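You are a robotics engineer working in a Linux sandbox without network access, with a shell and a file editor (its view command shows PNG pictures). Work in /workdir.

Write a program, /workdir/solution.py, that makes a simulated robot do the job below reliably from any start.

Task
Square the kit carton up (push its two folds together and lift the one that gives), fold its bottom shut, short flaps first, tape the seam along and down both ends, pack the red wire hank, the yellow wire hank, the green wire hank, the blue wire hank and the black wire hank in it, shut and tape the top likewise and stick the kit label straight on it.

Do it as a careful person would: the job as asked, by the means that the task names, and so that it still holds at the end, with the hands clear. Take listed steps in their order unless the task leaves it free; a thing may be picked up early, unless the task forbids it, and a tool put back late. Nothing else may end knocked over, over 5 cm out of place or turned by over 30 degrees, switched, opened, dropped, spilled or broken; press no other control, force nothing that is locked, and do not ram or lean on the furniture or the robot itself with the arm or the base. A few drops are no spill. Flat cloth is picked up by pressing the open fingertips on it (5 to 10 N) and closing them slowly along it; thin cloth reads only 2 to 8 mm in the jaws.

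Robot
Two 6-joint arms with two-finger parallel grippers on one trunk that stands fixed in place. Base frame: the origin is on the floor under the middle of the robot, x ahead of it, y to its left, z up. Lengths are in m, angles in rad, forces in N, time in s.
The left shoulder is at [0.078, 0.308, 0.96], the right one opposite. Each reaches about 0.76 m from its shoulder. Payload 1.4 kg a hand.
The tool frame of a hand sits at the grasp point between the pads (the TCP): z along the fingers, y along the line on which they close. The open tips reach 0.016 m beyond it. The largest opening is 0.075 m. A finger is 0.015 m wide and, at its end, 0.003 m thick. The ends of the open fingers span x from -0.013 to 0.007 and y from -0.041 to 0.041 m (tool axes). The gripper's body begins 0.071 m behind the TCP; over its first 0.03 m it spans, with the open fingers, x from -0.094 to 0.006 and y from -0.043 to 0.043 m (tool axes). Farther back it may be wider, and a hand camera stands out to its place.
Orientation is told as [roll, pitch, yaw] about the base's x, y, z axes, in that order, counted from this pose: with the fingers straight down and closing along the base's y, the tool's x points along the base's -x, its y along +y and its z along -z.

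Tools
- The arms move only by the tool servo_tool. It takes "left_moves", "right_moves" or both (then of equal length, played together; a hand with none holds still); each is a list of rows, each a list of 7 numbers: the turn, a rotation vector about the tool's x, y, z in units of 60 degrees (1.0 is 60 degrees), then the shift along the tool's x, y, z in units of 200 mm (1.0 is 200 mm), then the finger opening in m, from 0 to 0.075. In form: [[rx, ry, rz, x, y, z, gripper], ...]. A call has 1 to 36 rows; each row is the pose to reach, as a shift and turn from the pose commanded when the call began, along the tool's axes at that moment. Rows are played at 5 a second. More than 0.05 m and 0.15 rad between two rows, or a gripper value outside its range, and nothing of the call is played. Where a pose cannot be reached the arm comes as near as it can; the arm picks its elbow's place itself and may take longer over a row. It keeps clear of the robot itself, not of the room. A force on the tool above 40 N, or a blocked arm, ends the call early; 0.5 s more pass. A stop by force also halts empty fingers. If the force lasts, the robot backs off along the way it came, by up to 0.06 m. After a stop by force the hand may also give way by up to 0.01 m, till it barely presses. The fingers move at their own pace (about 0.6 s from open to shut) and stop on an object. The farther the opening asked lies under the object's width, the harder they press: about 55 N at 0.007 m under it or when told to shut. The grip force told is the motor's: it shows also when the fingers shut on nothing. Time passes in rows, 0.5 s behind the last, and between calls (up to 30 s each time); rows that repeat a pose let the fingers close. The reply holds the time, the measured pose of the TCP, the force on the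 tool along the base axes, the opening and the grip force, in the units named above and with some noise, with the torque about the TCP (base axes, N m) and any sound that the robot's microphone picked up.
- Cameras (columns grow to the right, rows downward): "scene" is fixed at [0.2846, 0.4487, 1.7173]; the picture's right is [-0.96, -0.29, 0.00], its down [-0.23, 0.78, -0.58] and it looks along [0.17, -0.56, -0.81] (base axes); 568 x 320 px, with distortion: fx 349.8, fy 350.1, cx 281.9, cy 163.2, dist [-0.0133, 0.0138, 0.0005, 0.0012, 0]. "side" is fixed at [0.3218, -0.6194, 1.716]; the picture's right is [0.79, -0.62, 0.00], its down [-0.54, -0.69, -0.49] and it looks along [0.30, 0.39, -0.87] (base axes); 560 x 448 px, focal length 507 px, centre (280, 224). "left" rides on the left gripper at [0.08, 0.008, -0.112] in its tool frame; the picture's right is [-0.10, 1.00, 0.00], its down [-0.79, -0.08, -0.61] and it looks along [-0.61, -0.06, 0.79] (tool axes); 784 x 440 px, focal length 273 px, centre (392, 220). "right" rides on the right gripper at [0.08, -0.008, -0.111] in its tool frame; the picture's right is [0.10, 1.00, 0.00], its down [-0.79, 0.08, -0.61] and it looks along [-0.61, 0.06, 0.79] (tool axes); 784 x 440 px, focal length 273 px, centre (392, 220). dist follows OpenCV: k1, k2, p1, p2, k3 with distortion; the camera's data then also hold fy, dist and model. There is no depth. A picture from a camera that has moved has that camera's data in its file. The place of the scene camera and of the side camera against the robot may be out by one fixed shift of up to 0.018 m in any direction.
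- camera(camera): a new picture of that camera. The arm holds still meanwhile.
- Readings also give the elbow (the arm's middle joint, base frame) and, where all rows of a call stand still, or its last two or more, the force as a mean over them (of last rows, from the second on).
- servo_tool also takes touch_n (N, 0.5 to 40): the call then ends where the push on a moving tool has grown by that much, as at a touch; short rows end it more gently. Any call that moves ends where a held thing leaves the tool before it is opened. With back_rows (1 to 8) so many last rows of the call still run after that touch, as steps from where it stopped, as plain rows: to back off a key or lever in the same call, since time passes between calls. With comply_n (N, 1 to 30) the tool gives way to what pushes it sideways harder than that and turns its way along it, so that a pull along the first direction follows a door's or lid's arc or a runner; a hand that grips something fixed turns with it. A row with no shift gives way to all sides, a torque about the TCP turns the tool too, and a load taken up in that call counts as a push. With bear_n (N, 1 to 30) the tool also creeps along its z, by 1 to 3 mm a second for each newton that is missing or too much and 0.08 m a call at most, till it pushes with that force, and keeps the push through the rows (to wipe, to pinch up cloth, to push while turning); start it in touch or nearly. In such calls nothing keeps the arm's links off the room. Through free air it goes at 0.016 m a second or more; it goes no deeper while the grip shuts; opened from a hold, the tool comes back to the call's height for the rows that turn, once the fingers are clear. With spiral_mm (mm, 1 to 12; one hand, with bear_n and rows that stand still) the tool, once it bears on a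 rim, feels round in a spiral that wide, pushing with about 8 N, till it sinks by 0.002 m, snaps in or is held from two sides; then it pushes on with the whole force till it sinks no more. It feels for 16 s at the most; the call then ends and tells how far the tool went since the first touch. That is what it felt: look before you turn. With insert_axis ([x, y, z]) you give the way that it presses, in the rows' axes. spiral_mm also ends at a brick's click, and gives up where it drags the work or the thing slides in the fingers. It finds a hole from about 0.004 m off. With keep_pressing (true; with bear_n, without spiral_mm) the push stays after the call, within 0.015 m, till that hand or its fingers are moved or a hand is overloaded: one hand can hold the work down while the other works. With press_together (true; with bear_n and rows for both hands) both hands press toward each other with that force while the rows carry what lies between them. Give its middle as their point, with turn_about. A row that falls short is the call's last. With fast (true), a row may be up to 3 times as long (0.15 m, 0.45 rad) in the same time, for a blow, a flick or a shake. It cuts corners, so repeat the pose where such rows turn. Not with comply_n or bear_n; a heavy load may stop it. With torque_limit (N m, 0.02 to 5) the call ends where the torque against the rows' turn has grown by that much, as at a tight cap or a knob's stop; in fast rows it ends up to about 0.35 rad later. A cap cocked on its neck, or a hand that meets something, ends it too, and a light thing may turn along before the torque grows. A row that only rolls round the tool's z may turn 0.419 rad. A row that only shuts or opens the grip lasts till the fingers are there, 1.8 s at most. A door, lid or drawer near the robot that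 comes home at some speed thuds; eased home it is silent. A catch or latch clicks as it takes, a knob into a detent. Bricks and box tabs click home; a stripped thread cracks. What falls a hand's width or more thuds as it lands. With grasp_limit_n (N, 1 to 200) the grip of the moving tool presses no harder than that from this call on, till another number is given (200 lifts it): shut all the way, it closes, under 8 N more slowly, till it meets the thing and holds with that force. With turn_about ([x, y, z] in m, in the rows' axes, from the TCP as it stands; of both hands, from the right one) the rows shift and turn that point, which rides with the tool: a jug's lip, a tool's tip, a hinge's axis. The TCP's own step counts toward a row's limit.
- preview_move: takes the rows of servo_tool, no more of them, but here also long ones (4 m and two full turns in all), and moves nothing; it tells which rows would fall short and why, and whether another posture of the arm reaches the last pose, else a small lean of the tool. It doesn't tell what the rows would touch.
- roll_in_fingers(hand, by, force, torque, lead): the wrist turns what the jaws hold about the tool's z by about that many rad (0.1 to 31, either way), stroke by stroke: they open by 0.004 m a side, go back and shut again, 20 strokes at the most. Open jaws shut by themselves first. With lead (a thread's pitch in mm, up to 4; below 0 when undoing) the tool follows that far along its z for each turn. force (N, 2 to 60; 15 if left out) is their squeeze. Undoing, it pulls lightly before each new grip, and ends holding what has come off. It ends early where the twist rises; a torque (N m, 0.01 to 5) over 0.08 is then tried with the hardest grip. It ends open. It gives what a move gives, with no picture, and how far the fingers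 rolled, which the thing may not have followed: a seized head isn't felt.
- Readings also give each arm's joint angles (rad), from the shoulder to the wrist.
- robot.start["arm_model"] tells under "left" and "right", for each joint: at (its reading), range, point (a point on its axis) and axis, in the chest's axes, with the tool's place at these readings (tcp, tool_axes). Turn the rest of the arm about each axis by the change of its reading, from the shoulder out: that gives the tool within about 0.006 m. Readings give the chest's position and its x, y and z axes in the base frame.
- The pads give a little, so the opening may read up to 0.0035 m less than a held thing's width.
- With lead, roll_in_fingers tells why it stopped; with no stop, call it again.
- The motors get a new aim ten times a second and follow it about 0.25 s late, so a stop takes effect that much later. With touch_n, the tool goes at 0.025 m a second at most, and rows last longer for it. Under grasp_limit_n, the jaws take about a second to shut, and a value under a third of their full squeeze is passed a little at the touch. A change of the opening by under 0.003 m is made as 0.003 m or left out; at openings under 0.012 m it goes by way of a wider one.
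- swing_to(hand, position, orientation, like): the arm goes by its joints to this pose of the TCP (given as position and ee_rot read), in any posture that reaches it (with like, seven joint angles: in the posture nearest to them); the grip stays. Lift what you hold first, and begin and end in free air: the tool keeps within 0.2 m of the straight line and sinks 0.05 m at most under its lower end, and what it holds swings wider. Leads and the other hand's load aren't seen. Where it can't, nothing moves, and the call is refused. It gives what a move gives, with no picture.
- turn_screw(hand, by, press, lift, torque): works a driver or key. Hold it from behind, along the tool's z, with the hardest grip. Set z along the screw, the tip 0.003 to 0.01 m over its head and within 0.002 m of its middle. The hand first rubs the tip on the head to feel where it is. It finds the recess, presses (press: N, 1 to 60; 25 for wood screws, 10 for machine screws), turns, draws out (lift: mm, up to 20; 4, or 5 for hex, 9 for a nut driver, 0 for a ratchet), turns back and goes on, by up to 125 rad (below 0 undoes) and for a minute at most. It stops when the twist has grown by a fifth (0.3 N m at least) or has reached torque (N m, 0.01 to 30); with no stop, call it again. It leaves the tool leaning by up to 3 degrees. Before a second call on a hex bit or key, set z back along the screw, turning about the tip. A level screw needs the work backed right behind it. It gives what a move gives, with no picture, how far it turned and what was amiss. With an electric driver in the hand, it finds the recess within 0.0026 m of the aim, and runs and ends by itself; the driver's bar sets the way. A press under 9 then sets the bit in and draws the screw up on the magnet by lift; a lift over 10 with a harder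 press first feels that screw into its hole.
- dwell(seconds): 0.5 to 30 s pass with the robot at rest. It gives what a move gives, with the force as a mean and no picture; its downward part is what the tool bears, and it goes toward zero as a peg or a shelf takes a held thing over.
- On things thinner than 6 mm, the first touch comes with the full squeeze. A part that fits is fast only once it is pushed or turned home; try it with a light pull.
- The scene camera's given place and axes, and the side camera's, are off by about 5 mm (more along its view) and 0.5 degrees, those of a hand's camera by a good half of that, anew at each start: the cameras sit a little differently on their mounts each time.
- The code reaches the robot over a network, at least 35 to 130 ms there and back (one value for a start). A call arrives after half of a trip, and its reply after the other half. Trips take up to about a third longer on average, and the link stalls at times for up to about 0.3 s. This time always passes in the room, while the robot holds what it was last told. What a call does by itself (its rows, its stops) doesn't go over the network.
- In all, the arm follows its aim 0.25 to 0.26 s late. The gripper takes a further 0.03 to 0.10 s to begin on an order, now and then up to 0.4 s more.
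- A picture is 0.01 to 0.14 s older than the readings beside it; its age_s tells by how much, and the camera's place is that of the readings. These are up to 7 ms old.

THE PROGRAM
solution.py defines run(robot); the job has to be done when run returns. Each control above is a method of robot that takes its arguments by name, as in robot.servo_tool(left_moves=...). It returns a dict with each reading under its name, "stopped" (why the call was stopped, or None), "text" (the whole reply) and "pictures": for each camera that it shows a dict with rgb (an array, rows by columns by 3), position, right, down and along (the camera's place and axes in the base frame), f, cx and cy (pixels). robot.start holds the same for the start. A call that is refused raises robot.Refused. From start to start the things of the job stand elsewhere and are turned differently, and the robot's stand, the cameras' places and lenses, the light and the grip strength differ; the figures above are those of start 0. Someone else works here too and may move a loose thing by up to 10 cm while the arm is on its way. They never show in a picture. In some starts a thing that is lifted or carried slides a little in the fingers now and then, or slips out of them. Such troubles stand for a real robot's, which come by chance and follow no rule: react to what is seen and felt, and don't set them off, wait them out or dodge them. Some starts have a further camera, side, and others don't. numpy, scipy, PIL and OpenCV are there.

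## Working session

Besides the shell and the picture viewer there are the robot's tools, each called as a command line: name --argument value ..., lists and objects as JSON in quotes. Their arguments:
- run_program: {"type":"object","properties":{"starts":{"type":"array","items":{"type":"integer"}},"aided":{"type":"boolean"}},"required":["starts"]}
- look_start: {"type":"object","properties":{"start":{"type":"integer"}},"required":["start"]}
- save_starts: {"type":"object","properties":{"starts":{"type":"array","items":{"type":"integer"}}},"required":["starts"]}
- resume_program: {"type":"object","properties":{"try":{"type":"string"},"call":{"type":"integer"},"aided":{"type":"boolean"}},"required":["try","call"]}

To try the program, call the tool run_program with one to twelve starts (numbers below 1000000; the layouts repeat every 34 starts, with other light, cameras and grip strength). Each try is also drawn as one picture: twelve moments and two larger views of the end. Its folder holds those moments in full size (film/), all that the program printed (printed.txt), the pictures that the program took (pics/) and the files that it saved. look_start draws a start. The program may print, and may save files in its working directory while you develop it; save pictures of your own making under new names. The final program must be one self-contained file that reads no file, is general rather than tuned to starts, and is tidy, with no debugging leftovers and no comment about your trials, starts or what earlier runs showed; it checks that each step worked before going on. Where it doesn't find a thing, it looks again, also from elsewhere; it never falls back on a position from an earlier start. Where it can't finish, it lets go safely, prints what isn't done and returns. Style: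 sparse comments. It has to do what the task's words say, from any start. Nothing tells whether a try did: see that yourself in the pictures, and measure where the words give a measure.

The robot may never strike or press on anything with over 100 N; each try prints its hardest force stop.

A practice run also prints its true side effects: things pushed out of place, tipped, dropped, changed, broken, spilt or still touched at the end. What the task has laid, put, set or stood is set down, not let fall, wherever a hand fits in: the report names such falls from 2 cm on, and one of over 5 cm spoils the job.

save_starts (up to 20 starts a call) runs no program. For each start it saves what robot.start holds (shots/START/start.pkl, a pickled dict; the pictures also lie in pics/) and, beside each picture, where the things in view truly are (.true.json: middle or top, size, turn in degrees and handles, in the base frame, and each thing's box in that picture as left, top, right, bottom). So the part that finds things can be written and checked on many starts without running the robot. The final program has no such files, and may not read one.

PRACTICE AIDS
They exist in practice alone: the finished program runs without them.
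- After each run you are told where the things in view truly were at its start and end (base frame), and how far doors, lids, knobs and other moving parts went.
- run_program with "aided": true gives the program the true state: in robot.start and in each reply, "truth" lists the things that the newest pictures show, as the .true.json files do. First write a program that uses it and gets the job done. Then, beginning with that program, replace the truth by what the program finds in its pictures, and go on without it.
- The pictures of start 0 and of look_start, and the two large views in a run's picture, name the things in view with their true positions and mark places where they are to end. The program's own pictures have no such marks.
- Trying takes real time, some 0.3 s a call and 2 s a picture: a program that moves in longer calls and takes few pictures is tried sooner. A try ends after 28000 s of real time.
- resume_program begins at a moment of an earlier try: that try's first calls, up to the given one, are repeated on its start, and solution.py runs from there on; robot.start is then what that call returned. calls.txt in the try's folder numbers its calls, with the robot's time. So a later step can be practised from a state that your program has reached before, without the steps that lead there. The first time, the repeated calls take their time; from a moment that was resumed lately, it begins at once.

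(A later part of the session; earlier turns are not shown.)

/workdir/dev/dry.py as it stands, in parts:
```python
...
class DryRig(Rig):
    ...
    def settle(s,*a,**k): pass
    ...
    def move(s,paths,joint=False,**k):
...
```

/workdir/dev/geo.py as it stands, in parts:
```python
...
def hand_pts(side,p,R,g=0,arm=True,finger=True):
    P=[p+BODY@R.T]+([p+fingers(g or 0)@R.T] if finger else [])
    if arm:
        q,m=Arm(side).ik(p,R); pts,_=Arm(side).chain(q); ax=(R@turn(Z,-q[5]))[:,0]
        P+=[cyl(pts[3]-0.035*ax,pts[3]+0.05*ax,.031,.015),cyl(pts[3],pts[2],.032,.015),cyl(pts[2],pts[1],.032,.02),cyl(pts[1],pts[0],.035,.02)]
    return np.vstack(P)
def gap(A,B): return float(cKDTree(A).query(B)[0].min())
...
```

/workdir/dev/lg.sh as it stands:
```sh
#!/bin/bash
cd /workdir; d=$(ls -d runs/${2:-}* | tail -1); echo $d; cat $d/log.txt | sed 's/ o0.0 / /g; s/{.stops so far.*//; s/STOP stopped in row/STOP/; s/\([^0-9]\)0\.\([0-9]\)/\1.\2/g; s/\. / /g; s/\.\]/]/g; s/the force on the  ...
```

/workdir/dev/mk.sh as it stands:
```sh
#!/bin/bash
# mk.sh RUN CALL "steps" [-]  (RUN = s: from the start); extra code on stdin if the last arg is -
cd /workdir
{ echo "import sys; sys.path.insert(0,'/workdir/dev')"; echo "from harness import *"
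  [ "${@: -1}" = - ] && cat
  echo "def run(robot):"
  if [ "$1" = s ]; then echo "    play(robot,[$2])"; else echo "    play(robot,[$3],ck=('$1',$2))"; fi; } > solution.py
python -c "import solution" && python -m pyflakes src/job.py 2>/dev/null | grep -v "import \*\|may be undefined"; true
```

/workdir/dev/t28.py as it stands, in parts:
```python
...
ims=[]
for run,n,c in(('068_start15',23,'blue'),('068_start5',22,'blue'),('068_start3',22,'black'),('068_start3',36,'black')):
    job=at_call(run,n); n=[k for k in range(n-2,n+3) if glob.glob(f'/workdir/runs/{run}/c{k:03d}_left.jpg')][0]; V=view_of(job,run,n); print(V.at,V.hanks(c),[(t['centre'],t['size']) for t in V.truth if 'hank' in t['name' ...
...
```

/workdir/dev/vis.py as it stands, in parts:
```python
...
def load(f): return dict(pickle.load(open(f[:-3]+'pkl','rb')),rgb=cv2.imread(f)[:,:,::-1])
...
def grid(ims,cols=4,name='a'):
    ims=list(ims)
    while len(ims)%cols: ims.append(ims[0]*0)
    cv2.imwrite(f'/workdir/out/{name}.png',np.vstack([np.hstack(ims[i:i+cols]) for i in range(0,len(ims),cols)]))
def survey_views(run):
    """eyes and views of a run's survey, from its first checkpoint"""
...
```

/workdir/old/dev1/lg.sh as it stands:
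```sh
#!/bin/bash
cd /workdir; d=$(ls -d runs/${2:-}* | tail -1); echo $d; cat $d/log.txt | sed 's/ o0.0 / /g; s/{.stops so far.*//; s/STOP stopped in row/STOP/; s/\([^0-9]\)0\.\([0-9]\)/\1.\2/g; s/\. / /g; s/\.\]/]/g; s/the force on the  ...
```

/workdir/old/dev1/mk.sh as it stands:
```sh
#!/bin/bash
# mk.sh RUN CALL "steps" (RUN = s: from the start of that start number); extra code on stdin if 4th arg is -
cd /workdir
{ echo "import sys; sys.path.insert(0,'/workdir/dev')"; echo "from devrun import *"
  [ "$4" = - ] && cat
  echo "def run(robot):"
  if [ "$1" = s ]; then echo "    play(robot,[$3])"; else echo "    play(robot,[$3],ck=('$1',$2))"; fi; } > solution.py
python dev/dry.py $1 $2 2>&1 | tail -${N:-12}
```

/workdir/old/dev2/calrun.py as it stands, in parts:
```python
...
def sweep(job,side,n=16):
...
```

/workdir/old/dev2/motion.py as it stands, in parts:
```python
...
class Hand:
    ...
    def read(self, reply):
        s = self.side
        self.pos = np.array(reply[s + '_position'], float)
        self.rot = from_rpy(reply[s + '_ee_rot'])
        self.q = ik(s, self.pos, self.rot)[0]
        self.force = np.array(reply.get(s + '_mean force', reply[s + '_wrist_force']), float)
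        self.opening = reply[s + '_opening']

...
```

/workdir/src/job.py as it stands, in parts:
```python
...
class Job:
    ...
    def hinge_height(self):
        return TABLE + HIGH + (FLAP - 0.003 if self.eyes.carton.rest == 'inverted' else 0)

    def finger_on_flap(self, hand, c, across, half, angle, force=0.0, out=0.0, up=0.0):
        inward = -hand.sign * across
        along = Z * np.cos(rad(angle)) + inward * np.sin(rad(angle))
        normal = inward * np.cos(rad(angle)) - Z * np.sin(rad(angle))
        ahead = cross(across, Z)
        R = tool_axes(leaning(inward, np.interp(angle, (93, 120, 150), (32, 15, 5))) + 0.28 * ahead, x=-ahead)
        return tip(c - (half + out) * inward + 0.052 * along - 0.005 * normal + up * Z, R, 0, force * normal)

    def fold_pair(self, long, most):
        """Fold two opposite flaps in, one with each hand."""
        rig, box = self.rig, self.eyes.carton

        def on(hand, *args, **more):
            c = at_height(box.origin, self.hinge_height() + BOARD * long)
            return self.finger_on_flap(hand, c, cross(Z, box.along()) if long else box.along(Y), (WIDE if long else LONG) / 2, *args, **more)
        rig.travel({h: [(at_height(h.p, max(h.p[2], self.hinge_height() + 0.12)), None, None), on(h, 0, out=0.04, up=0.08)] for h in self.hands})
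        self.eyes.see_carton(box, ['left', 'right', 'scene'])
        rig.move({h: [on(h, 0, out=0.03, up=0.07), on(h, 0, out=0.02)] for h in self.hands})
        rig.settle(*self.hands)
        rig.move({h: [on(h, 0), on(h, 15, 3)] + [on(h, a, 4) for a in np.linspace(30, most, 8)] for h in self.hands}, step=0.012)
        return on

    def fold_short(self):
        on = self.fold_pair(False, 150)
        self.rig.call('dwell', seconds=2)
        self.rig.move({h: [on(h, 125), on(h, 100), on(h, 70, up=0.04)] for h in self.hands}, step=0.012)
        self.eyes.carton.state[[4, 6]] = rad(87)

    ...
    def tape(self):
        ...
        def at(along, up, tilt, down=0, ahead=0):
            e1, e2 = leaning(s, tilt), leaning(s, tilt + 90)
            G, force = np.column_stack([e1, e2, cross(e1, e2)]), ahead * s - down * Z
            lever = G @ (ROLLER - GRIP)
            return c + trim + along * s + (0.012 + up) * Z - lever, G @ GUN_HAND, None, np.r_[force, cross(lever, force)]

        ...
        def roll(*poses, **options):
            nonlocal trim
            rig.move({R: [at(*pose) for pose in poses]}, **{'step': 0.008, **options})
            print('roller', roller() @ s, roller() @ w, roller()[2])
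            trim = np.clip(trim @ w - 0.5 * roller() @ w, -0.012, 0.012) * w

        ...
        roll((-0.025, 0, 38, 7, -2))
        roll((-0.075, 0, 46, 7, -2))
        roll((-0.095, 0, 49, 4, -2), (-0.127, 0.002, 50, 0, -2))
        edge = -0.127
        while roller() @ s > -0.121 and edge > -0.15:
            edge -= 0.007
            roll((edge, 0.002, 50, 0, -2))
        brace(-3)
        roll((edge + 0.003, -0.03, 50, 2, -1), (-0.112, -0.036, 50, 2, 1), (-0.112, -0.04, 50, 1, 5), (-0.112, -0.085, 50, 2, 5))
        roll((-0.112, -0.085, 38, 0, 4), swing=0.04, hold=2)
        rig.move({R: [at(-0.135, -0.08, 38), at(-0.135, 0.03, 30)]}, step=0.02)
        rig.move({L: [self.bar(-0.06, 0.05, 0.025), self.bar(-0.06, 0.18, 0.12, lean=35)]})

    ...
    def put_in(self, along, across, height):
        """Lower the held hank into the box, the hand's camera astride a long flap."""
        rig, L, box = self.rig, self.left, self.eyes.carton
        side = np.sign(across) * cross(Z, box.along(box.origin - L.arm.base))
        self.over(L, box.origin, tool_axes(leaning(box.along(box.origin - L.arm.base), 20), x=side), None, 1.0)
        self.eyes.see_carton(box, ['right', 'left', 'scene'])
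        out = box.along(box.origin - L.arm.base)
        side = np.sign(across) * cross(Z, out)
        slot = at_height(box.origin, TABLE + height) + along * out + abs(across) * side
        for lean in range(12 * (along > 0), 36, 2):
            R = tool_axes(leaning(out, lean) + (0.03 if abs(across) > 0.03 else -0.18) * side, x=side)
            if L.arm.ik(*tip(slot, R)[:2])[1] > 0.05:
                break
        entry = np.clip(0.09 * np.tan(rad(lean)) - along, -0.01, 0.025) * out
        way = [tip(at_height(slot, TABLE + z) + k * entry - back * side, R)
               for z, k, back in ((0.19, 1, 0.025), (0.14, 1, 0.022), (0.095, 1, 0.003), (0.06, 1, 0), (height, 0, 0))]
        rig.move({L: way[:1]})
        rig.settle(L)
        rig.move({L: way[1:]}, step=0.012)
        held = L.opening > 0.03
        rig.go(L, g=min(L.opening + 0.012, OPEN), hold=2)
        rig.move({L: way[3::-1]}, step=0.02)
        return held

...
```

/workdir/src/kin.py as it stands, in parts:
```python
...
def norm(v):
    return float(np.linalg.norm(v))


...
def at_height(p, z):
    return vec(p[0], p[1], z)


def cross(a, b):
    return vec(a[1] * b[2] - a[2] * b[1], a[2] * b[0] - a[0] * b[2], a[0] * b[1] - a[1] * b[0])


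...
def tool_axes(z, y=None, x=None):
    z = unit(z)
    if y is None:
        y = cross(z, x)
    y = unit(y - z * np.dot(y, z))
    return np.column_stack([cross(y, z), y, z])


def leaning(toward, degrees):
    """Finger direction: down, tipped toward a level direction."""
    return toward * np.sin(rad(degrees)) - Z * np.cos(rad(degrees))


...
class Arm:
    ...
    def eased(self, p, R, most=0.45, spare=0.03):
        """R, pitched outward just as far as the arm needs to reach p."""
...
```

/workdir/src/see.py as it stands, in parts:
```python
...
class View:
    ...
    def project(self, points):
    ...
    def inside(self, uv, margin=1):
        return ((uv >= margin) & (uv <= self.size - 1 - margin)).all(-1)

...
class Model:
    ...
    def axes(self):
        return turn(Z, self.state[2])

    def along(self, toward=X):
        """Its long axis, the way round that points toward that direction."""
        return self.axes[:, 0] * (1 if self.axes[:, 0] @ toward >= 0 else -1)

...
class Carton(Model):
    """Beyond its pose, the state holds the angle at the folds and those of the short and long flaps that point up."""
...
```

View /workdir/out/a.png

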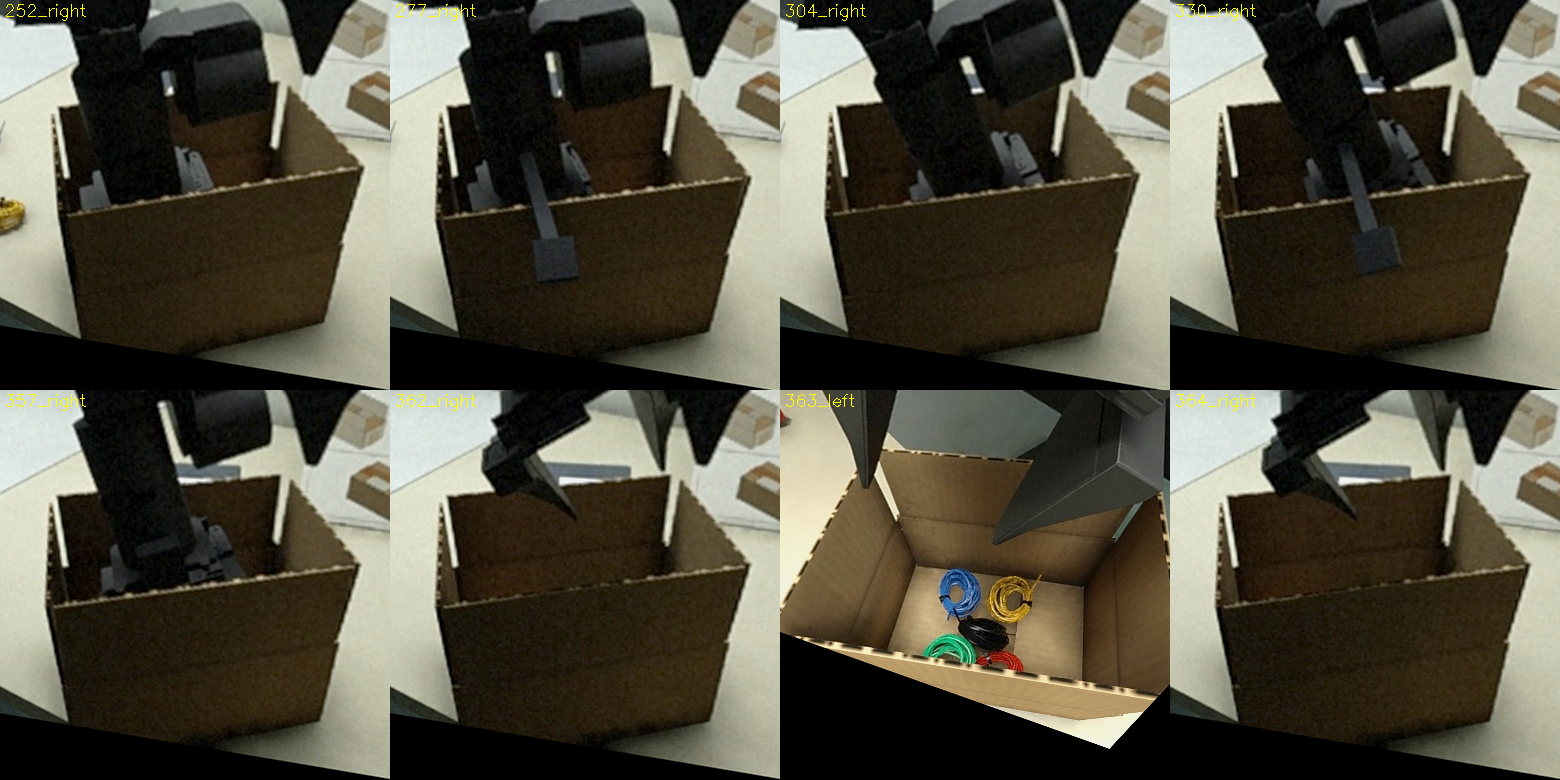

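```bash
cd /workdir && cat dev/vis.py | head -60; python - <<'E'
import sys; sys.path[:0]=['/workdir/dev']
from vis import *
import pickle,glob
class Take(pickle.Unpickler):
    def persistent_load(s,k): return None
n,heard,hands,eyes,own=Take(open('/workdir/runs/073_start3/ck361.pkl','rb')).load()
print(eyes['gun'].state,eyes['label'].state,eyes['front'],eyes['back'],own['spot'])
E
grep -n "roller\|tape:" runs/072_start3/log.txt | sed 's/o0.021[0-9]*//' | cut -c1-170 | tail -22
```

```text
import sys; sys.path.insert(0,'/workdir/src')
from see import *
import pickle,glob,os,json
np.set_printoptions(precision=3,suppress=True,linewidth=200)
def load(f): return dict(pickle.load(open(f[:-3]+'pkl','rb')),rgb=cv2.imread(f)[:,:,::-1])
def replies(run):
    f=open(sorted(glob.glob(f'/workdir/runs/{run}*'))[0]+'/replies.pkl','rb')
    while True:
        try: yield pickle.load(f)
        except EOFError: return
def overlay(V,rgb,models,size=390,pad=1.35,wire=True):
    P=np.vstack([p for m in models for p in m.parts(m.state)]); uv=V.project(P); lo,hi=np.clip(uv.min(0),0,V.size),np.clip(uv.max(0),0,V.size); c=(lo+hi)/2; k=size/max((hi-lo).max()*pad,40)
    M=np.array([[k,0,size/2-k*c[0]],[0,k,size/2-k*c[1]]]); im=cv2.warpAffine(cv2.convertScaleAbs(rgb[:,:,::-1],alpha=190/V.tint[2]),M,(size,size),flags=cv2.INTER_CUBIC)
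    px=lambda q:np.clip((q-c)*k*16+size*8,-1e6,1e6).round().astype('i4')
    for m in models:
        if wire:
            for p in m.parts(m.state): cv2.polylines(im,[cv2.convexHull(px(V.project(p)))],True,(255,80,0),1,16,4)
        for e in m.outline(V,3)[1]: cv2.circle(im,tuple(map(int,px(e))),20,(0,255,0),-1,16,4)
    cv2.putText(im,getattr(V,'tag',V.name),(3,14),0,.5,(0,255,255),1); return im
def grid(ims,cols=4,name='a'):
    ims=list(ims)
    while len(ims)%cols: ims.append(ims[0]*0)
    cv2.imwrite(f'/workdir/out/{name}.png',np.vstack([np.hstack(ims[i:i+cols]) for i in range(0,len(ims),cols)]))
def survey_views(run):
    """eyes and views of a run's survey, from its first checkpoint"""
    import harness,types
    d=sorted(glob.glob(f'/workdir/runs/{run}*'))[0]; s=int(d.split('start')[-1])
    st=pickle.load(open(f'/workdir/shots/{s%34}/start.pkl','rb')); job=harness.Job(Rig(types.SimpleNamespace(start=st)))
    n=min(int(os.path.basename(f)[2:-4]) for f in glob.glob(d+'/ck*.pkl')); harness.restore(job,(run,n))
    rs={r[0]:r for r in replies(run)}; shots=[(k,p,0) for k,p in st['pictures'].items()] if s<34 else []
    for f in sorted(glob.glob(d+'/c[0-9]*.jpg')):
        k=int(os.path.basename(f)[1:4]); c=f.split('_')[-1][:-4]
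        if k<=n: shots.append((c,load(f),BACKLASH*np.sign(rs[k][4][c]['slack']) if c in SIDES else 0))
    return job,shots,[job.eyes.view(*sh) for sh in shots]
def top(a): 
    a=np.asarray(a,'f4'); a=a if a.ndim==3 else np.dstack([a]*3)
    return cv2.resize(np.clip(a[::-1,::-1]*255,0,255).astype('u1'),None,fx=1.5,fy=1.5,interpolation=0)
def at_call(run,n):
    """job restored from the last checkpoint before call n, and the view of picture n"""
    import harness,types
    d=sorted(glob.glob(f'/workdir/runs/{run}*'))[0]
    job=harness.Job(Rig(types.SimpleNamespace(start=pickle.load(open('/workdir/shots/0/start.pkl','rb')))))
    cks=sorted(int(os.path.basename(f)[2:-4]) for f in glob.glob(d+'/ck*.pkl')); harness.restore(job,(run,max([k for k in cks if k<=n] or cks[:1])))
    return job
def view_of(job,run,n):
    d=sorted(glob.glob(f'/workdir/runs/{run}*'))[0]; f=glob.glob(d+f'/c{n:03d}_*.jpg')[0]; c=f.split('_')[-1][:-4]; p=load(f)
    r=[r for r in replies(run) if r[0]==n][0]; V=job.eyes.view(c,p,BACKLASH*np.sign(r[4][c]['slack']) if c in SIDES else 0); V.rgb=p['rgb']; V.truth=r[3].get('truth'); V.tag=f'{n} {c}'; return V
def maskpic(V):
    im=np.zeros((*V.bright.shape,3),'u1')
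    for k,c in dict(bare=(200,200,200),card=(60,120,190),white=(255,255,255),slate=(120,80,60),black=(70,0,70),red=(0,0,255),yellow=(0,220,220),green=(0,200,0),blue=(255,80,0)).items(): im[V.masks[k]]=c
    return im
26:#181 t302.8 tape:424  R[0.512 -0.14 1.133] F[12. -3. -0.]  e[-2 3 3][0 -1 1]
27:#182 t304.9 tape:425  R[0.553 -0.143 1.053] F[-15. 3. -9.]  e[1 1 -5][1 1 0]
28:#183 t305.9 tape:426  R[0.553 -0.144 1.058] F[-0. 2. -9.]  e[0 0 0][0 0 0]
31:roller 0.111 0.003 -0.058
33:roller 0.091 -0.0 0.016
35:roller 0.053 -0.006 0.0
37:roller 0.028 -0.006 -0.0
38:#189 t320.9 tape:436  L[0.38 -0.076 0.913] F[-1. 0. 15.] o0.0 e[-1 2 -3][0 0 -1]  | C[0.444, -0.068, 0.856] yaw-180.0 tilt90
40:roller -0.026 0.002 -0.0
42:roller -0.077 0.005 -0.003
44:roller -0.148 0.009 -0.014
47:roller -0.114 -0.01 -0.093
49:roller -0.112 0.016 -0.072
50:#196 t339.0 tape:447  R[0.242 -0.137 1.14 ] F[-4. 6. -8.]  e[-1 1 3][0 -1 1] {'heard': 'snap'}
51:#197 t341.9 tape:448  L[0.387 0.048 1.04 ] F[0. -1. -4.] o0.0 e[1 -1 1][0 0 0]  | C[0.445, -0.064, 0.856] yaw-178.0 tilt90Traceback (most recent call last):
  File "<stdin>", line 6, in <module>
FileNotFoundError: [Errno 2] No such file or directory: '/workdir/runs/073_start3/ck361.pkl'
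```

```bash
cd /workdir && ls runs/073_start3/ck*; python - <<'E'
import sys; sys.path[:0]=['/workdir/dev']
from vis import *
job,shots,views=survey_views('066') if glob.glob('/workdir/runs/066*/c0*') else survey_views('068_start3')
g=job.eyes.gun; print(g.state)
ims=[]
for sh,V in zip(shots,views):
    a=np.linspace(-.21,.19,800); b=np.linspace(.09,-.11,400)
    P=g.origin+a[None,:,None]*g.axes[:,0]+b[:,None,None]*g.axes[:,1]+.05*Z
    uv=V.project(P).astype('f4'); ok=V.inside(uv).mean(); res=V.f[0]/norm(g.origin-V.at); steep=(V.at[2]-.79)/norm(g.origin+.05*Z-V.at)
    if ok>.9:
        im=cv2.remap(np.ascontiguousarray(sh[1]['rgb'][:,:,::-1]),uv[...,0],uv[...,1],cv2.INTER_CUBIC)
        for x in np.arange(-.2,.19,.05): cv2.line(im,(int((x+.21)*2000),0),(int((x+.21)*2000),8),(0,255,255)); cv2.putText(im,f'{x:.2f}',(int((x+.21)*2000)-12,20),0,.35,(0,255,255))
        for y in np.arange(-.1,.09,.05): cv2.putText(im,f'-{y:.2f}',(0,int((.09-y)*2000)+3),0,.35,(0,255,255))
        cv2.circle(im,(int((.105+.21)*2000),int((.09+.062)*2000)),24,(0,255,0))
        ims.append((res*steep**3,im))
grid([i for _,i in sorted(ims,key=lambda t:-t[0])[:2]],2)
E
```

```text
runs/073_start3/ck230.pkl
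runs/073_start3/ck362.pkl
runs/073_start3/ck365.pklTraceback (most recent call last):
  File "<stdin>", line 3, in <module>
  File "/workdir/dev/vis.py", line 29, in survey_views
    n=min(int(os.path.basename(f)[2:-4]) for f in glob.glob(d+'/ck*.pkl')); harness.restore(job,(run,n))
ValueError: min() iterable argument is empty
```

View /workdir/out/a.png

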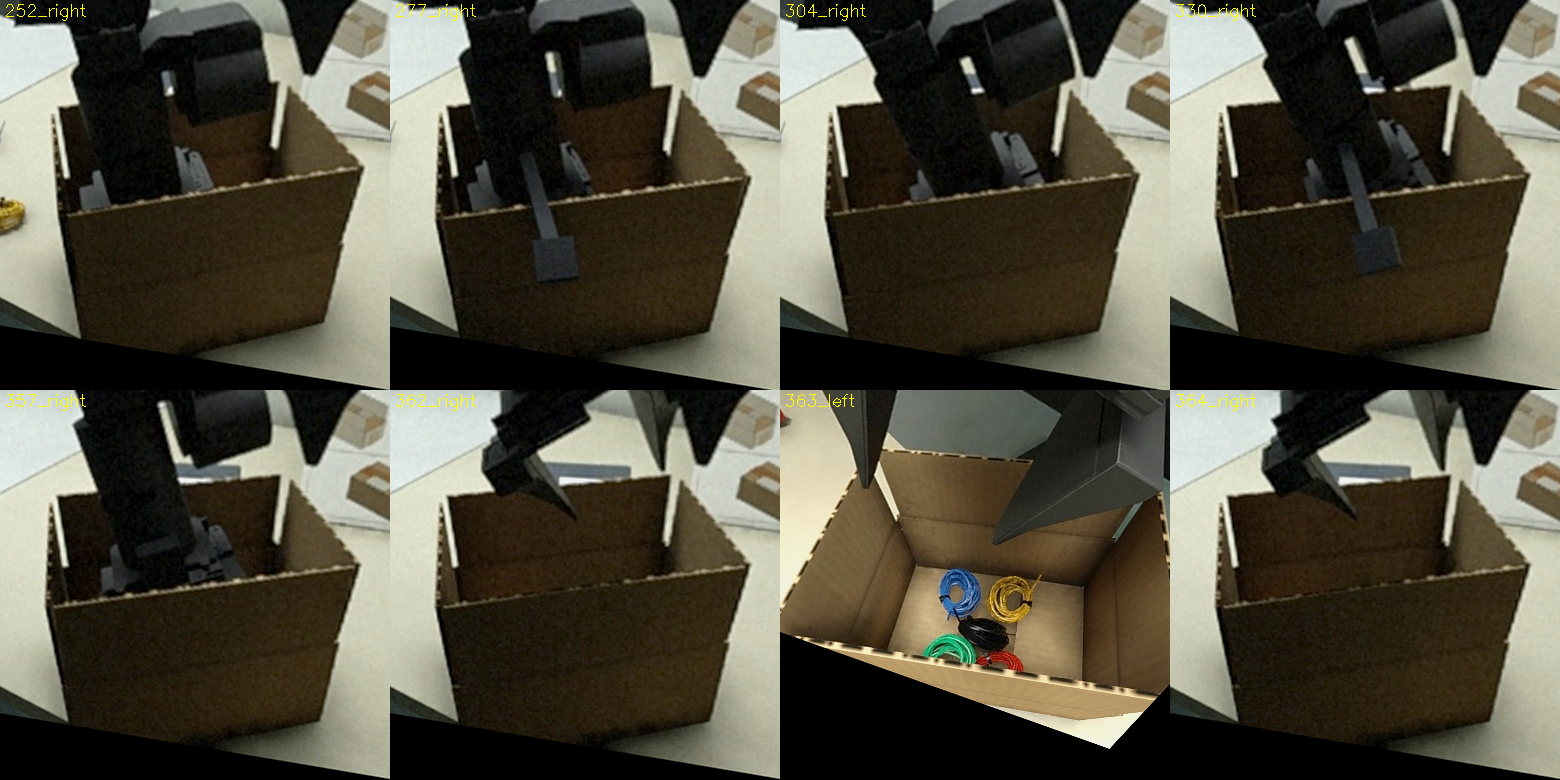

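```bash
cd /workdir && cat > dev/t30.py <<'E'
from vis import *
job,shots,views=survey_views('068_start3')
g=job.eyes.gun; print(g.state)
ims=[]
for sh,V in zip(shots,views):
    a=np.linspace(-.21,.19,600); b=np.linspace(.09,-.11,300)
    P=g.origin+a[None,:,None]*g.axes[:,0]+b[:,None,None]*g.axes[:,1]+.05*Z
    uv=V.project(P).astype('f4'); ok=V.inside(uv).mean(); res=V.f[0]/norm(g.origin-V.at); steep=(V.at[2]-.79)/norm(g.origin+.05*Z-V.at)
    if ok>.9:
        im=cv2.remap(np.ascontiguousarray(sh[1]['rgb'][:,:,::-1]),uv[...,0],uv[...,1],cv2.INTER_CUBIC)
        for x in np.arange(-.2,.19,.05): cv2.line(im,(int((x+.21)*1500),0),(int((x+.21)*1500),8),(0,0,255)); cv2.putText(im,f'{x:.2f}',(int((x+.21)*1500)-12,20),0,.35,(0,0,255))
        for y in np.arange(-.1,.09,.05): cv2.putText(im,f'-{y:.2f}',(0,int((.09-y)*1500)+3),0,.35,(0,0,255))
        cv2.circle(im,(int((.105+.21)*1500),int((.09+.062)*1500)),18,(0,255,0))
        ims.append((res*steep**3,im))
grid([i for _,i in sorted(ims,key=lambda t:-t[0])[:2]],2)
E
cd dev; python t30.py
```

```text
[ 0.659 -0.619  0.009]
```

View /workdir/out/a.png

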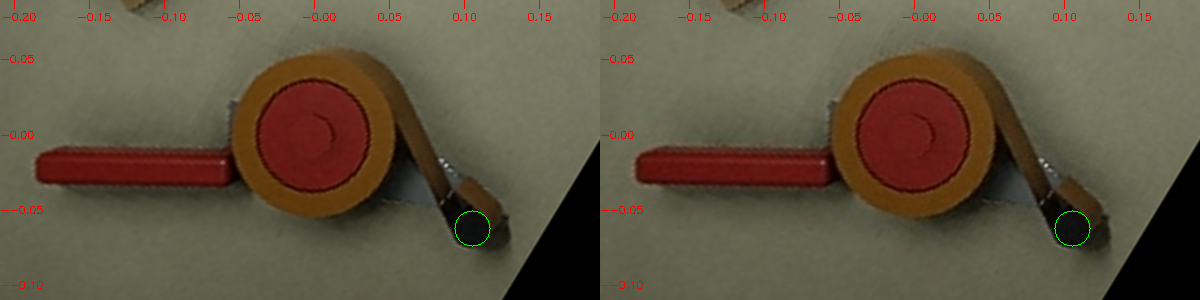

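```bash
cd /workdir && python - <<'E'
import re
p='src/job.py'; s=open(p).read()
s=s.replace("(-0.112, -0.04, 50, 1, 5), (-0.112, -0.085, 50, 2, 5))","(-0.112, -0.04, 50, 1, 5), (-0.112, -0.078, 50, 2, 5))")
s=s.replace("roll((-0.112, -0.085, 38, 0, 4), swing","roll((-0.112, -0.078, 38, 0, 4), swing").replace("at(-0.135, -0.08, 38)","at(-0.135, -0.072, 38)")
s=s.replace("""        rig.move({L: way[:1]})
        rig.settle(L)
""","""        rig.move({L: way[:1]}, step=0.015)
""")
open(p,'w').write(s)
E
dev/mk.sh 073_start3 362 "'fold_short','turn_box','fold_long','take_gun','tape',snap,'put_gun_back',snap"
```

```text
(no output)
```

resume_program --try "073_start3" --call 362 --aided true

```text
start 3: the program ran to its end; ended at 650 s after 36 calls; force stops 0; side effects: tape gun is still touched; picture: runs/074_start3/film.png
truly, at the start (base frame, m): kit carton middle [0.485, -0.277, 0.742], turned -57.0 degrees; wire hank middle [0.402, -0.073, 0.753], turned -22.0 degrees; kit carton inside top [0.452, -0.298, 0.813], turned -57.0 degrees; wire hank middle [0.43, 0.107, 0.753], turned -36.0 degrees; wire hank middle [0.642, 0.151, 0.753], turned 54.0 degrees; wire hank middle [0.525, 0.229, 0.753], turned 86.0 degrees; wire hank middle [0.505, 0.007, 0.753], turned 0.0 degrees; kit label middle [0.631, -0.012, 0.815], turned -65.0 degrees; kit carton left bottom flap middle [0.404, -0.294, 0.748], turned to 0.0 degrees (shut 90.0, open 0.0); kit carton left wall middle [0.469, -0.252, 0.748], turned to 2.0 degrees (shut 90.0, open 0.0); kit carton front bottom flap middle [0.417, -0.321, 0.742], turned to 0.0 degrees (shut 90.0, open 0.0); kit carton left top flap middle [0.533, -0.209, 0.748], turned to 0.0 degrees (shut 90.0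, open 0.0); kit carton front top flap middle [0.553, -0.232, 0.742], turned to 0.0 degrees (shut 90.0, open 0.0); kit carton back bottom flap middle [0.494, -0.438, 0.751], turned to 0.0 degrees (shut 90.0, open 0.0); kit carton back wall middle [0.562, -0.394, 0.751], turned to 178.0 degrees (shut 90.0, open 0.0); kit carton back top flap middle [0.63, -0.349, 0.751], turned to 0.0 degrees (shut 90.0, open 0.0)
truly, at the end (base frame, m): kit carton middle [0.489, -0.306, 0.788], turned -159.0 degrees; wire hank middle [0.491, -0.276, 0.759], turned 151.0 degrees; kit carton inside top [0.463, -0.239, 0.748], turned -159.0 degrees; wire hank middle [0.471, -0.192, 0.759], turned -59.0 degrees; wire hank middle [0.452, -0.289, 0.769], turned 169.0 degrees; wire hank middle [0.418, -0.22, 0.76], turned 25.0 degrees; wire hank middle [0.463, -0.247, 0.772], turned -134.0 degrees; kit label middle [0.631, -0.012, 0.815], turned -65.0 degrees; red tape gun middle [0.579, -0.199, 1.035], turned 21.0 degrees; kit carton back wall middle [0.44, -0.171, 0.787], turned to 88.5 degrees (shut 90.0, open 0.0); kit carton back bottom flap middle [0.453, -0.204, 0.742], turned to 89.7 degrees (shut 90.0, open 0.0); kit carton back top flap middle [0.441, -0.171, 0.869], turned to 1.3 degrees (shut 90.0, open 0.0); kit carton right wall middle [0.37, -0.275, 0.788], turned to 91.5 degrees (shut 90.0, open 0.0); kit carton right top flap middle [0.403, -0.263, 0.831], turned to 87.6 degrees (shut 90.0, open 0.0); kit carton front bottom flap middle [0.476, -0.273, 0.742], turned to 89.6 degrees (shut 90.0, open 0.0); kit carton left bottom flap middle [0.526, -0.214, 0.746], turned to 89.7 degrees (shut 90.0, open 0.0)
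truly, parts that move: kit carton left bottom flap turns from 90 (shut) to 0 (open) degrees: 0 at the start, 0 to 89.7 on the way, 89.7 at the end; kit carton left wall turns from 90 (shut) to 0 (open) degrees: 2 at the start, 2 to 91.9 on the way, 91.9 at the end; kit carton front bottom flap turns from 90 (shut) to 0 (open) degrees: 0 at the start, 0 to 89.6 on the way, 89.6 at the end; kit carton left top flap turns from 90 (shut) to 0 (open) degrees: 0 at the start, 0 to 145.1 on the way, 84 at the end; kit carton front top flap turns from 90 (shut) to 0 (open) degrees: 0 at the start, -0.2 to 90.3 on the way, 41.3 at the end; kit carton back bottom flap turns from 90 (shut) to 0 (open) degrees: 0 at the start, 0 to 90 on the way, 89.7 at the end; kit carton back wall turns from 90 (shut) to 0 (open) degrees: 178 at the start, 88.1 to 178 on the way, 88.5 at the end; kit carton back top flap turns from 90 (shut) to 0 (open) degrees: 0 at the start, -0.7 to 1.6 on the way, 1.3 at the end
FAILED Failed('the right hand cannot reach [ 0.561 -0.202  0.99 ] [-0.11  1.24  0.24  1.59 -1.    0.78]')
```

```bash
cd /workdir && H=100 dev/lg.sh 200 | grep -v "take_gun\|put_gun"
```

```text
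runs/074_start3
== fold_short
#363 t583.1 fold_pair:328  L[.338 -.012 .976] F[7 -7 3] e[3 2 0][0 0 0] R[.539 -.241 .975] F[-12 1 -3] e[-1 -1 0][0 0 0]  | FTF=1 KBF=90 KTF=-1 LW=92 RBF=90 RTF=-3 RW=92 C[.495, -.074, .787] yaw-47.0 
#365 cam right  | LBF=90
carton upright [ .442 -.121] [-48  93  -1   2  -4   5] 90 [.04 .06]
#367 t586.1 fold_pair:330  L[.348 -.024 .892] F[-0 -1 4] e[-1 2 -3][0 0 0] R[.523 -.225 .89 ] F[-1 -1 3] e[-1 -1 -5][0 1 0]
#368 t587.1 fold_pair:331  L[.349 -.027 .895] F[-1 1 -4] e[1 -1 0][0 0 0] R[.526 -.225 .893] F[8 -2 -2] e[2 -1 -2][0 0 0]
#369 t592.1 fold_pair:332  L[.388 -.074 .802] F[-7 9 2] e[-2 -1 -1][0 1 0] R[.485 -.184 .802] F[9 3 -1] e[1 -6 -1][-1 0 0]  | FBF=90 LTF=144 RTF=150
#370 t594.7 fold_short:337 dwell L[.387 -.073 .802] F[-7 8 2] e[-2 -1 -1][0 1 0] R[.485 -.184 .802] F[8 3 -1] e[1 -6 -1][-1 0 0]
#371 t598.1 fold_short:338  L[.395 -.081 .905] F[6 -8 -2] e[-1 -1 -1][-1 1 0] R[.477 -.17 .905] F[-15 -0 -3] e[0 1 0][0 0 0]  | LTF=83 RTF=86
== turn_box
#372 t601.4 turn_box:344  L[.361 .151 1.021] F[6 -4 4] e[1 1 1][0 0 0] R[.478 -.17 .973] F[2 1 -2] e[1 1 7][0 -1 0]
carton upright [ .44 -.12] [-49  93  87   1  87  -1] 84 [0   .03]
#375 t606.3 turn_box:351  R[.491 -.074 .882] F[-12 -6 -3] o.0497 e[-3 -1 -5][-1 1 0]
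#376 t608.3 turn_box:352  R[.491 -.075 .882] F[-11 -5 -1] o.0026 e[-3 -1 -5][-1 1 0]  | C[.494, -.075, .788] yaw-49.0 tilt90
#377 t613.3 turn_box:353  R[.452 -.214 .881] F[1 0 4] o.0026 e[-8 -3 -6][-1 2 0]  | C[.447, -.212, .788] yaw-171.0 tilt90
#378 t615.8 turn_box:354  R[.452 -.213 .881] F[-0 0 -0] o.0396 e[-9 -2 -6][-1 2 1]
#379 t617.2 turn_box:355  R[.462 -.212 .942] F[0 -0 -3] o.0396 e[2 -1 5][0 -1 0]
== fold_long
#380 t619.6 fold_pair:328  L[.426 -.02 .975] F[-10 7 -3] e[0 -1 -4][0 0 0] R[.46 -.266 .978] F[-12 4 -4] e[0 -4 -1][0 0 0]
carton upright [ .438 -.144] [ 9 93 87 -3 87 -1] 108 [.03 .01]
#384 t622.1 fold_pair:330  L[.415 -.042 .894] F[2 1 4] e[0 1 -5][0 1 0] R[.444 -.245 .895] F[2 -1 3] e[-2 1 -4][0 1 0]
#385 t623.1 fold_pair:331  L[.417 -.043 .897] F[1 1 -6] e[2 0 -2][0 0 0] R[.446 -.246 .896] F[1 -1 -4] e[0 0 -3][0 0 0]
#386 t626.7 fold_pair:332  L[.427 -.072 .849] F[-3 14 17] e[0 47 -2][8 2 3] R[.439 -.189 .851] F[-1 -7 13] e[5 -19 1][-4 0 -2]  | FTF=90 KTF=2 LTF=90 RTF=90 C[.45, -.221, .788] yaw-171.0 tilt90
#387 t630.1 fold_long:372  L[.344 -.117 .763] F[-0 -1 4] e[-32 39 -85][13 8 1]  | FTF=72 LTF=88 C[.489, -.262, .787] yaw-149.0 tilt90
#388 t632.3 fold_long:374  R[.454 -.291 .95 ] F[-10 3 -2] o.0746 e[2 -2 0][0 0 0]  | FTF=41 LTF=84 RTF=88 C[.489, -.306, .788] yaw-159.0 tilt90
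carton upright [ .463 -.242] [21 92 90 94 90 90] 37 [.01 .38]
== tape
#398 t650.1 tape:424  R[.524 -.213 1.064] F[17 -5 -1] e[-1 2 2][0 0 0]
Traceback (most recent call last):
  File "/workdir/dev/harness.py", line 70, in play
    try: (name(job,*args) if callable(name) else getattr(job,name)(*args))
                                                 ~~~~~~~~~~~~~~~~~^^^^^^^
  File "/workdir/src/job.py", line 425, in tape
    rig.move({R: [at(.13, -.06, 17)]}, step=.02)
    ~~~~~~~~^^^^^^^^^^^^^^^^^^^^^^^^^^^^^^^^^^^^^^^
  File "/workdir/src/motion.py", line 121, in move
    raise Failed(f'the {h.side} hand cannot reach {poses[h][worst][0].round(3)} {v[worst][0].round(2)}')
kin.Failed: the right hand cannot reach [ .561 -.202  .99 ] [-.11  1.24  .24  1.59 -1    .78]
```

```bash
cd /workdir && python - <<'E'
p='src/job.py'; s=open(p).read()
s=s.replace("np.interp(angle, (93, 120, 150), (32, 15, 5))","np.interp(angle, (93, 120, 150, 160), (32, 15, 3, -5))")
s=s.replace("""        rig.move({h: [on(h, 0), on(h, 15, 3)] + [on(h, a, 4) for a in np.linspace(30, most, 8)] for h in self.hands}, step=0.012)
        return on
""","""        angles = {h: 0 for h in self.hands}
        for _ in range(9):
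            free = [h for h in self.hands if norm(h.pos - h.p) < 0.014 and angles[h] < most]
            if not free:
                break
            sweeps = {h: np.linspace(angles[h], min(angles[h] + most / 4, most), 4) for h in free}
            rig.move({h: [on(h, a, min(a / 5, 4)) for a in sweep] for h, sweep in sweeps.items()}, step=0.012)
            angles.update({h: sweep[-1] for h, sweep in sweeps.items()})
        return on
""")
s=s.replace("self.fold_pair(False, 150)","self.fold_pair(False, 160)").replace("[on(h, 125), on(h, 100)","[on(h, 145), on(h, 125), on(h, 100)")
open(p,'w').write(s)
E
dev/mk.sh 073_start3 362 "'fold_short','turn_box','fold_long','take_gun','tape',snap,'put_gun_back',snap"
```

```text
(no output)
```

resume_program --try "073_start3" --call 362 --aided true

```text
start 3: the program ran to its end; ended at 682 s after 54 calls; force stops 0; side effects: tape gun is still touched; picture: runs/075_start3/film.png
truly, at the start (base frame, m): kit carton middle [0.485, -0.277, 0.742], turned -57.0 degrees; wire hank middle [0.402, -0.073, 0.753], turned -22.0 degrees; kit carton inside top [0.452, -0.298, 0.813], turned -57.0 degrees; wire hank middle [0.43, 0.107, 0.753], turned -36.0 degrees; wire hank middle [0.642, 0.151, 0.753], turned 54.0 degrees; wire hank middle [0.525, 0.229, 0.753], turned 86.0 degrees; wire hank middle [0.505, 0.007, 0.753], turned 0.0 degrees; kit label middle [0.631, -0.012, 0.815], turned -65.0 degrees; kit carton left bottom flap middle [0.404, -0.294, 0.748], turned to 0.0 degrees (shut 90.0, open 0.0); kit carton left wall middle [0.469, -0.252, 0.748], turned to 2.0 degrees (shut 90.0, open 0.0); kit carton front bottom flap middle [0.417, -0.321, 0.742], turned to 0.0 degrees (shut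 90.0, open 0.0); kit carton left top flap middle [0.533, -0.209, 0.748], turned to 0.0 degrees (shut 90.0, open 0.0); kit carton front top flap middle [0.553, -0.232, 0.742], turned to 0.0 degrees (shut 90.0, open 0.0); kit carton back bottom flap middle [0.494, -0.438, 0.751], turned to 0.0 degrees (shut 90.0, open 0.0); kit carton back wall middle [0.562, -0.394, 0.751], turned to 178.0 degrees (shut 90.0, open 0.0); kit carton back top flap middle [0.63, -0.349, 0.751], turned to 0.0 degrees (shut 90.0, open 0.0)
truly, at the end (base frame, m): kit carton middle [0.416, -0.178, 0.79], turned -157.0 degrees; wire hank middle [0.421, -0.148, 0.761], turned 154.0 degrees; kit carton inside top [0.389, -0.112, 0.749], turned -157.0 degrees; wire hank middle [0.4, -0.067, 0.761], turned -60.0 degrees; wire hank middle [0.382, -0.163, 0.769], turned 163.0 degrees; wire hank middle [0.354, -0.095, 0.76], turned 19.0 degrees; wire hank middle [0.391, -0.12, 0.772], turned -135.0 degrees; kit label middle [0.631, -0.012, 0.815], turned -65.0 degrees; kit carton back top flap middle [0.376, -0.076, 0.834], turned to 90.7 degrees (shut 90.0, open 0.0); kit carton right top flap middle [0.328, -0.138, 0.824], turned to 97.1 degrees (shut 90.0, open 0.0); kit carton back wall middle [0.364, -0.044, 0.788], turned to 88.1 degrees (shut 90.0, open 0.0); red tape gun middle [0.286, -0.173, 0.979], turned 32.0 degrees; kit carton right wall middle [0.296, -0.15, 0.786], turned to 91.9 degrees (shut 90.0, open 0.0); kit carton right bottom flap middle [0.331, -0.138, 0.745], turned to 89.7 degrees (shut 90.0, open 0.0); kit carton back bottom flap middle [0.379, -0.076, 0.743], turned to 89.9 degrees (shut 90.0, open 0.0); kit carton front top flap middle [0.411, -0.172, 0.87], turned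 to 10.0 degrees (shut 90.0, open 0.0)
truly, parts that move: kit carton left bottom flap turns from 90 (shut) to 0 (open) degrees: 0 at the start, 0 to 89.7 on the way, 89.7 at the end; kit carton left wall turns from 90 (shut) to 0 (open) degrees: 2 at the start, 2 to 91.9 on the way, 91.9 at the end; kit carton front bottom flap turns from 90 (shut) to 0 (open) degrees: 0 at the start, 0 to 89.8 on the way, 89.8 at the end; kit carton left top flap turns from 90 (shut) to 0 (open) degrees: 0 at the start, 0 to 163.7 on the way, 93.5 at the end; kit carton front top flap turns from 90 (shut) to 0 (open) degrees: 0 at the start, 0 to 23.2 on the way, 10 at the end; kit carton back bottom flap turns from 90 (shut) to 0 (open) degrees: 0 at the start, 0 to 89.9 on the way, 89.9 at the end; kit carton back wall turns from 90 (shut) to 0 (open) degrees: 178 at the start, 88.1 to 178 on the way, 88.1 at the end; kit carton back top flap turns from 90 (shut) to 0 (open) degrees: 0 at the start, -0.7 to 90.7 on the way, 90.7 at the end
FAILED Failed('the right hand cannot reach [ 0.177 -0.222  1.006] [-0.56 -0.13  2.43  1.59 -0.99 -0.24]')
```

```bash
cd /workdir && H=100 dev/lg.sh 200 | grep -v "take_gun\|put_gun\|turn_box"
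```

```text
runs/075_start3
== fold_short
#363 t583.1 fold_pair:328  L[.338 -.012 .975] F[7 -7 3] e[3 1 0][0 0 0] R[.54 -.24 .975] F[-12 2 -4] e[0 0 0][0 0 0]  | FTF=1 KTF=-1 LBF=90 LW=92 RBF=90 RTF=-3 RW=92 C[.495, -.074, .787] yaw-47.0 tilt
carton upright [ .441 -.12 ] [-49  93  -1   1  -4   5] 87 [.04 .05]
#367 t586.2 fold_pair:330  L[.346 -.024 .891] F[-1 -1 4] e[-2 1 -4][0 0 0] R[.522 -.225 .892] F[-15 0 -3] e[-1 0 -3][0 1 0]
#368 t587.2 fold_pair:331  L[.347 -.026 .894] F[-1 0 -5] e[-1 -1 -1][0 0 0] R[.523 -.225 .897] F[5 -2 -3] e[0 0 2][0 0 0]
#369 t589.7 fold_pair:338  L[.379 -.066 .882] F[-10 11 3] e[-5 1 -5][1 1 -1] R[.491 -.191 .883] F[2 -4 5] e[4 -7 -3][-2 -1 0]  | LTF=42 RTF=33
#370 t591.9 fold_pair:338  L[.389 -.078 .848] F[-6 8 4] e[-9 4 -9][2 2 -1] R[.479 -.177 .856] F[14 -3 4] e[6 -8 -1][-1 -2 0]  | LTF=91 RTF=79
#371 t594.1 fold_pair:338  L[.393 -.083 .814] F[-7 9 2] e[-6 0 -9][1 1 -1] R[.473 -.172 .821] F[9 1 1] e[0 -4 -2][-1 0 0]  | KBF=90 LTF=127 RTF=121
#372 t596.1 fold_pair:338  L[.377 -.067 .8 ] F[-11 12 4] e[-9 1 2][1 1 -1] R[.491 -.197 .801] F[10 1 -1] e[5 -15 2][0 -1 -2] {'the left forearm leant on something, up to 20 N': ''}  | LTF=163 RTF=169 
#373 t598.7 fold_short:344 dwell L[.375 -.066 .8 ] F[-10 12 3] e[-10 2 2][1 2 -1] R[.491 -.195 .801] F[9 1 0] e[5 -13 3][-1 -1 -2] {'the left forearm leant on something, up to 7 N': ''}
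#374 t602.5 fold_short:345  L[.393 -.081 .904] F[5 -6 -2] e[-3 -1 -2][0 1 0] R[.477 -.17 .905] F[-15 0 -3] e[1 1 -1][0 0 0]  | KTF=1 LTF=94 RTF=97 C[.495, -.073, .787] yaw-47.0 tilt90
carton upright [ .441 -.12 ] [-48  93  87   0  87  -0] 82 [.01 .03]
== fold_long
#383 t623.4 fold_pair:328  L[.426 -.022 .975] F[-9 6 -4] e[1 -2 -4][0 0 0] R[.461 -.266 .977] F[-12 3 -4] e[1 -3 -2][0 0 0]
carton upright [ .437 -.145] [10 93 87 -2 87  0] 99 [.03 .03]
#387 t625.9 fold_pair:330  L[.411 -.043 .894] F[2 1 4] e[-1 2 -5][1 1 0] R[.446 -.247 .895] F[2 -1 4] e[-2 0 -4][0 1 0]
#388 t627.0 fold_pair:331  L[.412 -.045 .895] F[8 -5 -1] e[1 0 -4][0 0 0] R[.447 -.247 .895] F[6 -2 -0] e[-1 0 -4][0 1 0]
#389 t628.1 fold_pair:331  L[.409 -.044 .899] F[7 -4 -2] e[-2 1 0][0 0 0] R[.449 -.247 .899] F[0 -1 -6] e[1 0 0][0 0 0]
#390 t629.9 fold_pair:338  L[.416 -.076 .895] F[-10 16 2] e[-3 9 -2][2 1 0] R[.44 -.216 .896] F[9 -9 3] e[-1 -9 -1][-2 1 0]  | FTF=13 KTF=16
#391 t631.5 fold_pair:338  L[.419 -.093 .883] F[-10 15 4] e[-3 10 -4][2 2 0] R[.443 -.209 .884] F[9 -10 5] e[6 -20 -2][-4 -1 -2]  | FTF=23 KTF=43
#392 t633.1 fold_pair:338  L[.422 -.105 .863] F[-9 12 6] e[-3 10 -7][2 1 0]  | KTF=75
#393 t634.8 fold_pair:338  L[.422 -.107 .851] F[-0 5 13] e[-3 14 0][2 2 1]  | KTF=90
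#394 t638.2 fold_long:379  L[.375 -.15 .832] F[0 3 15] e[-1 9 -16][3 1 1]  | FTF=11 RTF=101 C[.442, -.183, .788] yaw-155.0 tilt90
#395 t640.2 fold_long:381  R[.461 -.309 .986] F[-12 6 -5] o.0746 e[2 -2 -1][0 0 0]
carton upright [ .411 -.114] [24 91 90 93 90 90] 49 [.03 .3 ]
== tape
#406 t658.4 tape:431  R[.471 -.081 1.063] F[17 -2 -0] e[-2 4 1][1 0 1]
#407 t660.4 tape:432  R[.507 -.069 .988] F[-14 -0 -5] e[0 1 -2][0 1 0]
#408 t661.4 brace:430  L[.379 -.149 .832] F[-6 4 14] e[3 10 -16][2 1 2]
#409 t663.7 roll:425  R[.492 -.075 .991] F[20 2 -1] e[1 1 1][1 0 0]
roller .115 .003 -.058
#410 t667.5 roll:425  R[.446 -.097 1.059] F[16 0 -0] e[0 1 2][1 0 0]
roller .091 .002 .015
#411 t669.5 roll:425  R[.412 -.113 1.046] F[11 -0 6] e[-1 1 4][1 1 0]
roller .058 .003 .003
#412 t671.5 roll:425  R[.39 -.125 1.037] F[13 5 -0] e[14 6 -2][2 -5 0]
roller .063 -.005 .005
#413 t674.8 tape:443  L[.321 -.082 .846] F[-1 1 8] e[-3 2 -1][1 0 -1] {'left hand out of reach, approached as far as the arm can': "row 13 (row 13: the arm would meet the robot's body; short by .041 m
#414 t675.6 tape:443 swing_to L[.322 -.083 .848] F[-0 -0 0] e[0 -1 1][0 0 0]
#415 t678.6 roll:425  R[.298 -.16 1.03 ] F[8 -1 3] e[-3 2 2][1 2 0]
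roller -.03 .006 .0
#416 t681.5 roll:425  R[.231 -.192 1.016] F[6 -2 3] e[-3 2 4][1 3 -1]  | C[.416, -.178, .79] yaw-157.0 tilt91
roller -.083 .005 -.001
Traceback (most recent call last):
  File "/workdir/dev/harness.py", line 70, in play
    try: (name(job,*args) if callable(name) else getattr(job,name)(*args))
                                                 ~~~~~~~~~~~~~~~~~^^^^^^^
  File "/workdir/src/job.py", line 446, in tape
    roll((-.095, 0, 49, 4, -2), (-.127, .002, 50, 0, -2))
    ~~~~^^^^^^^^^^^^^^^^^^^^^^^^^^^^^^^^^^^^^^^^^^^^^^^^^^^^
  File "/workdir/src/job.py", line 425, in roll
    rig.move({R: [at(*pose) for pose in poses]}, **{'step': .008, **options})
    ~~~~~~~~^^^^^^^^^^^^^^^^^^^^^^^^^^^^^^^^^^^^^^^^^^^^^^^^^^^^^^^^^^^^^^^^^^
  File "/workdir/src/motion.py", line 121, in move
    raise Failed(f'the {h.side} hand cannot reach {poses[h][worst][0].round(3)} {v[worst][0].round(2)}')
kin.Failed: the right hand cannot reach [ .177 -.222  1.006] [-.56 -.13  2.43  1.59 -.99 -.24]
```

```bash
cd /workdir && cat > dev/t31.py <<'E'
from dry import *
job=Job(DryRig())
for rest,c,yaw in(('upright',vec(.441,-.12,0),-48),('upright',vec(.40,-.10,0),-50),('upright',vec(.35,-.1,0),-54),('inverted',vec(.45,-.13,0),-90),('inverted',vec(.4,-.13,0),-90)):
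  job.eyes.carton=box=Carton(rest,c,rad(yaw)); cc=at_height(c,job.hinge_height()); across=box.along(Y); ahead=cross(across,Z); o=f'{rest} {c[:2]} '
  for ang,lean in((120,15),(150,5),(160,-5),(153,5),(153,9),(153,12)):
    P=[]
    for h in job.hands:
        inward=-h.sign*across; p,R,_,_=job.finger_on_flap(h,cc,across,.1,ang); t=p+R@TIP
        R=tool_axes(leaning(inward,lean)+.28*ahead,x=-ahead); p=t-R@TIP; R=h.arm.eased(p,R); P.append(hand_pts(h.side,p,R))
    o+=f' {ang}/{lean}: {gap(*P)*1000:.0f}'
  print(o)
E
cd dev; python t31.py
```

```text
upright [ 0.441 -0.12 ]  120/15: 60 150/5: 64 160/-5: 41 153/5: 68 153/9: 80 153/12: 90
upright [ 0.4 -0.1]  120/15: 60 150/5: 64 160/-5: 42 153/5: 68 153/9: 80 153/12: 90
upright [ 0.35 -0.1 ]  120/15: 60 150/5: 64 160/-5: 42 153/5: 68 153/9: 80 153/12: 90
inverted [ 0.45 -0.13]  120/15: 60 150/5: 64 160/-5: 45 153/5: 68 153/9: 80 153/12: 90
inverted [ 0.4  -0.13]  120/15: 60 150/5: 64 160/-5: 42 153/5: 68 153/9: 80 153/12: 90
```

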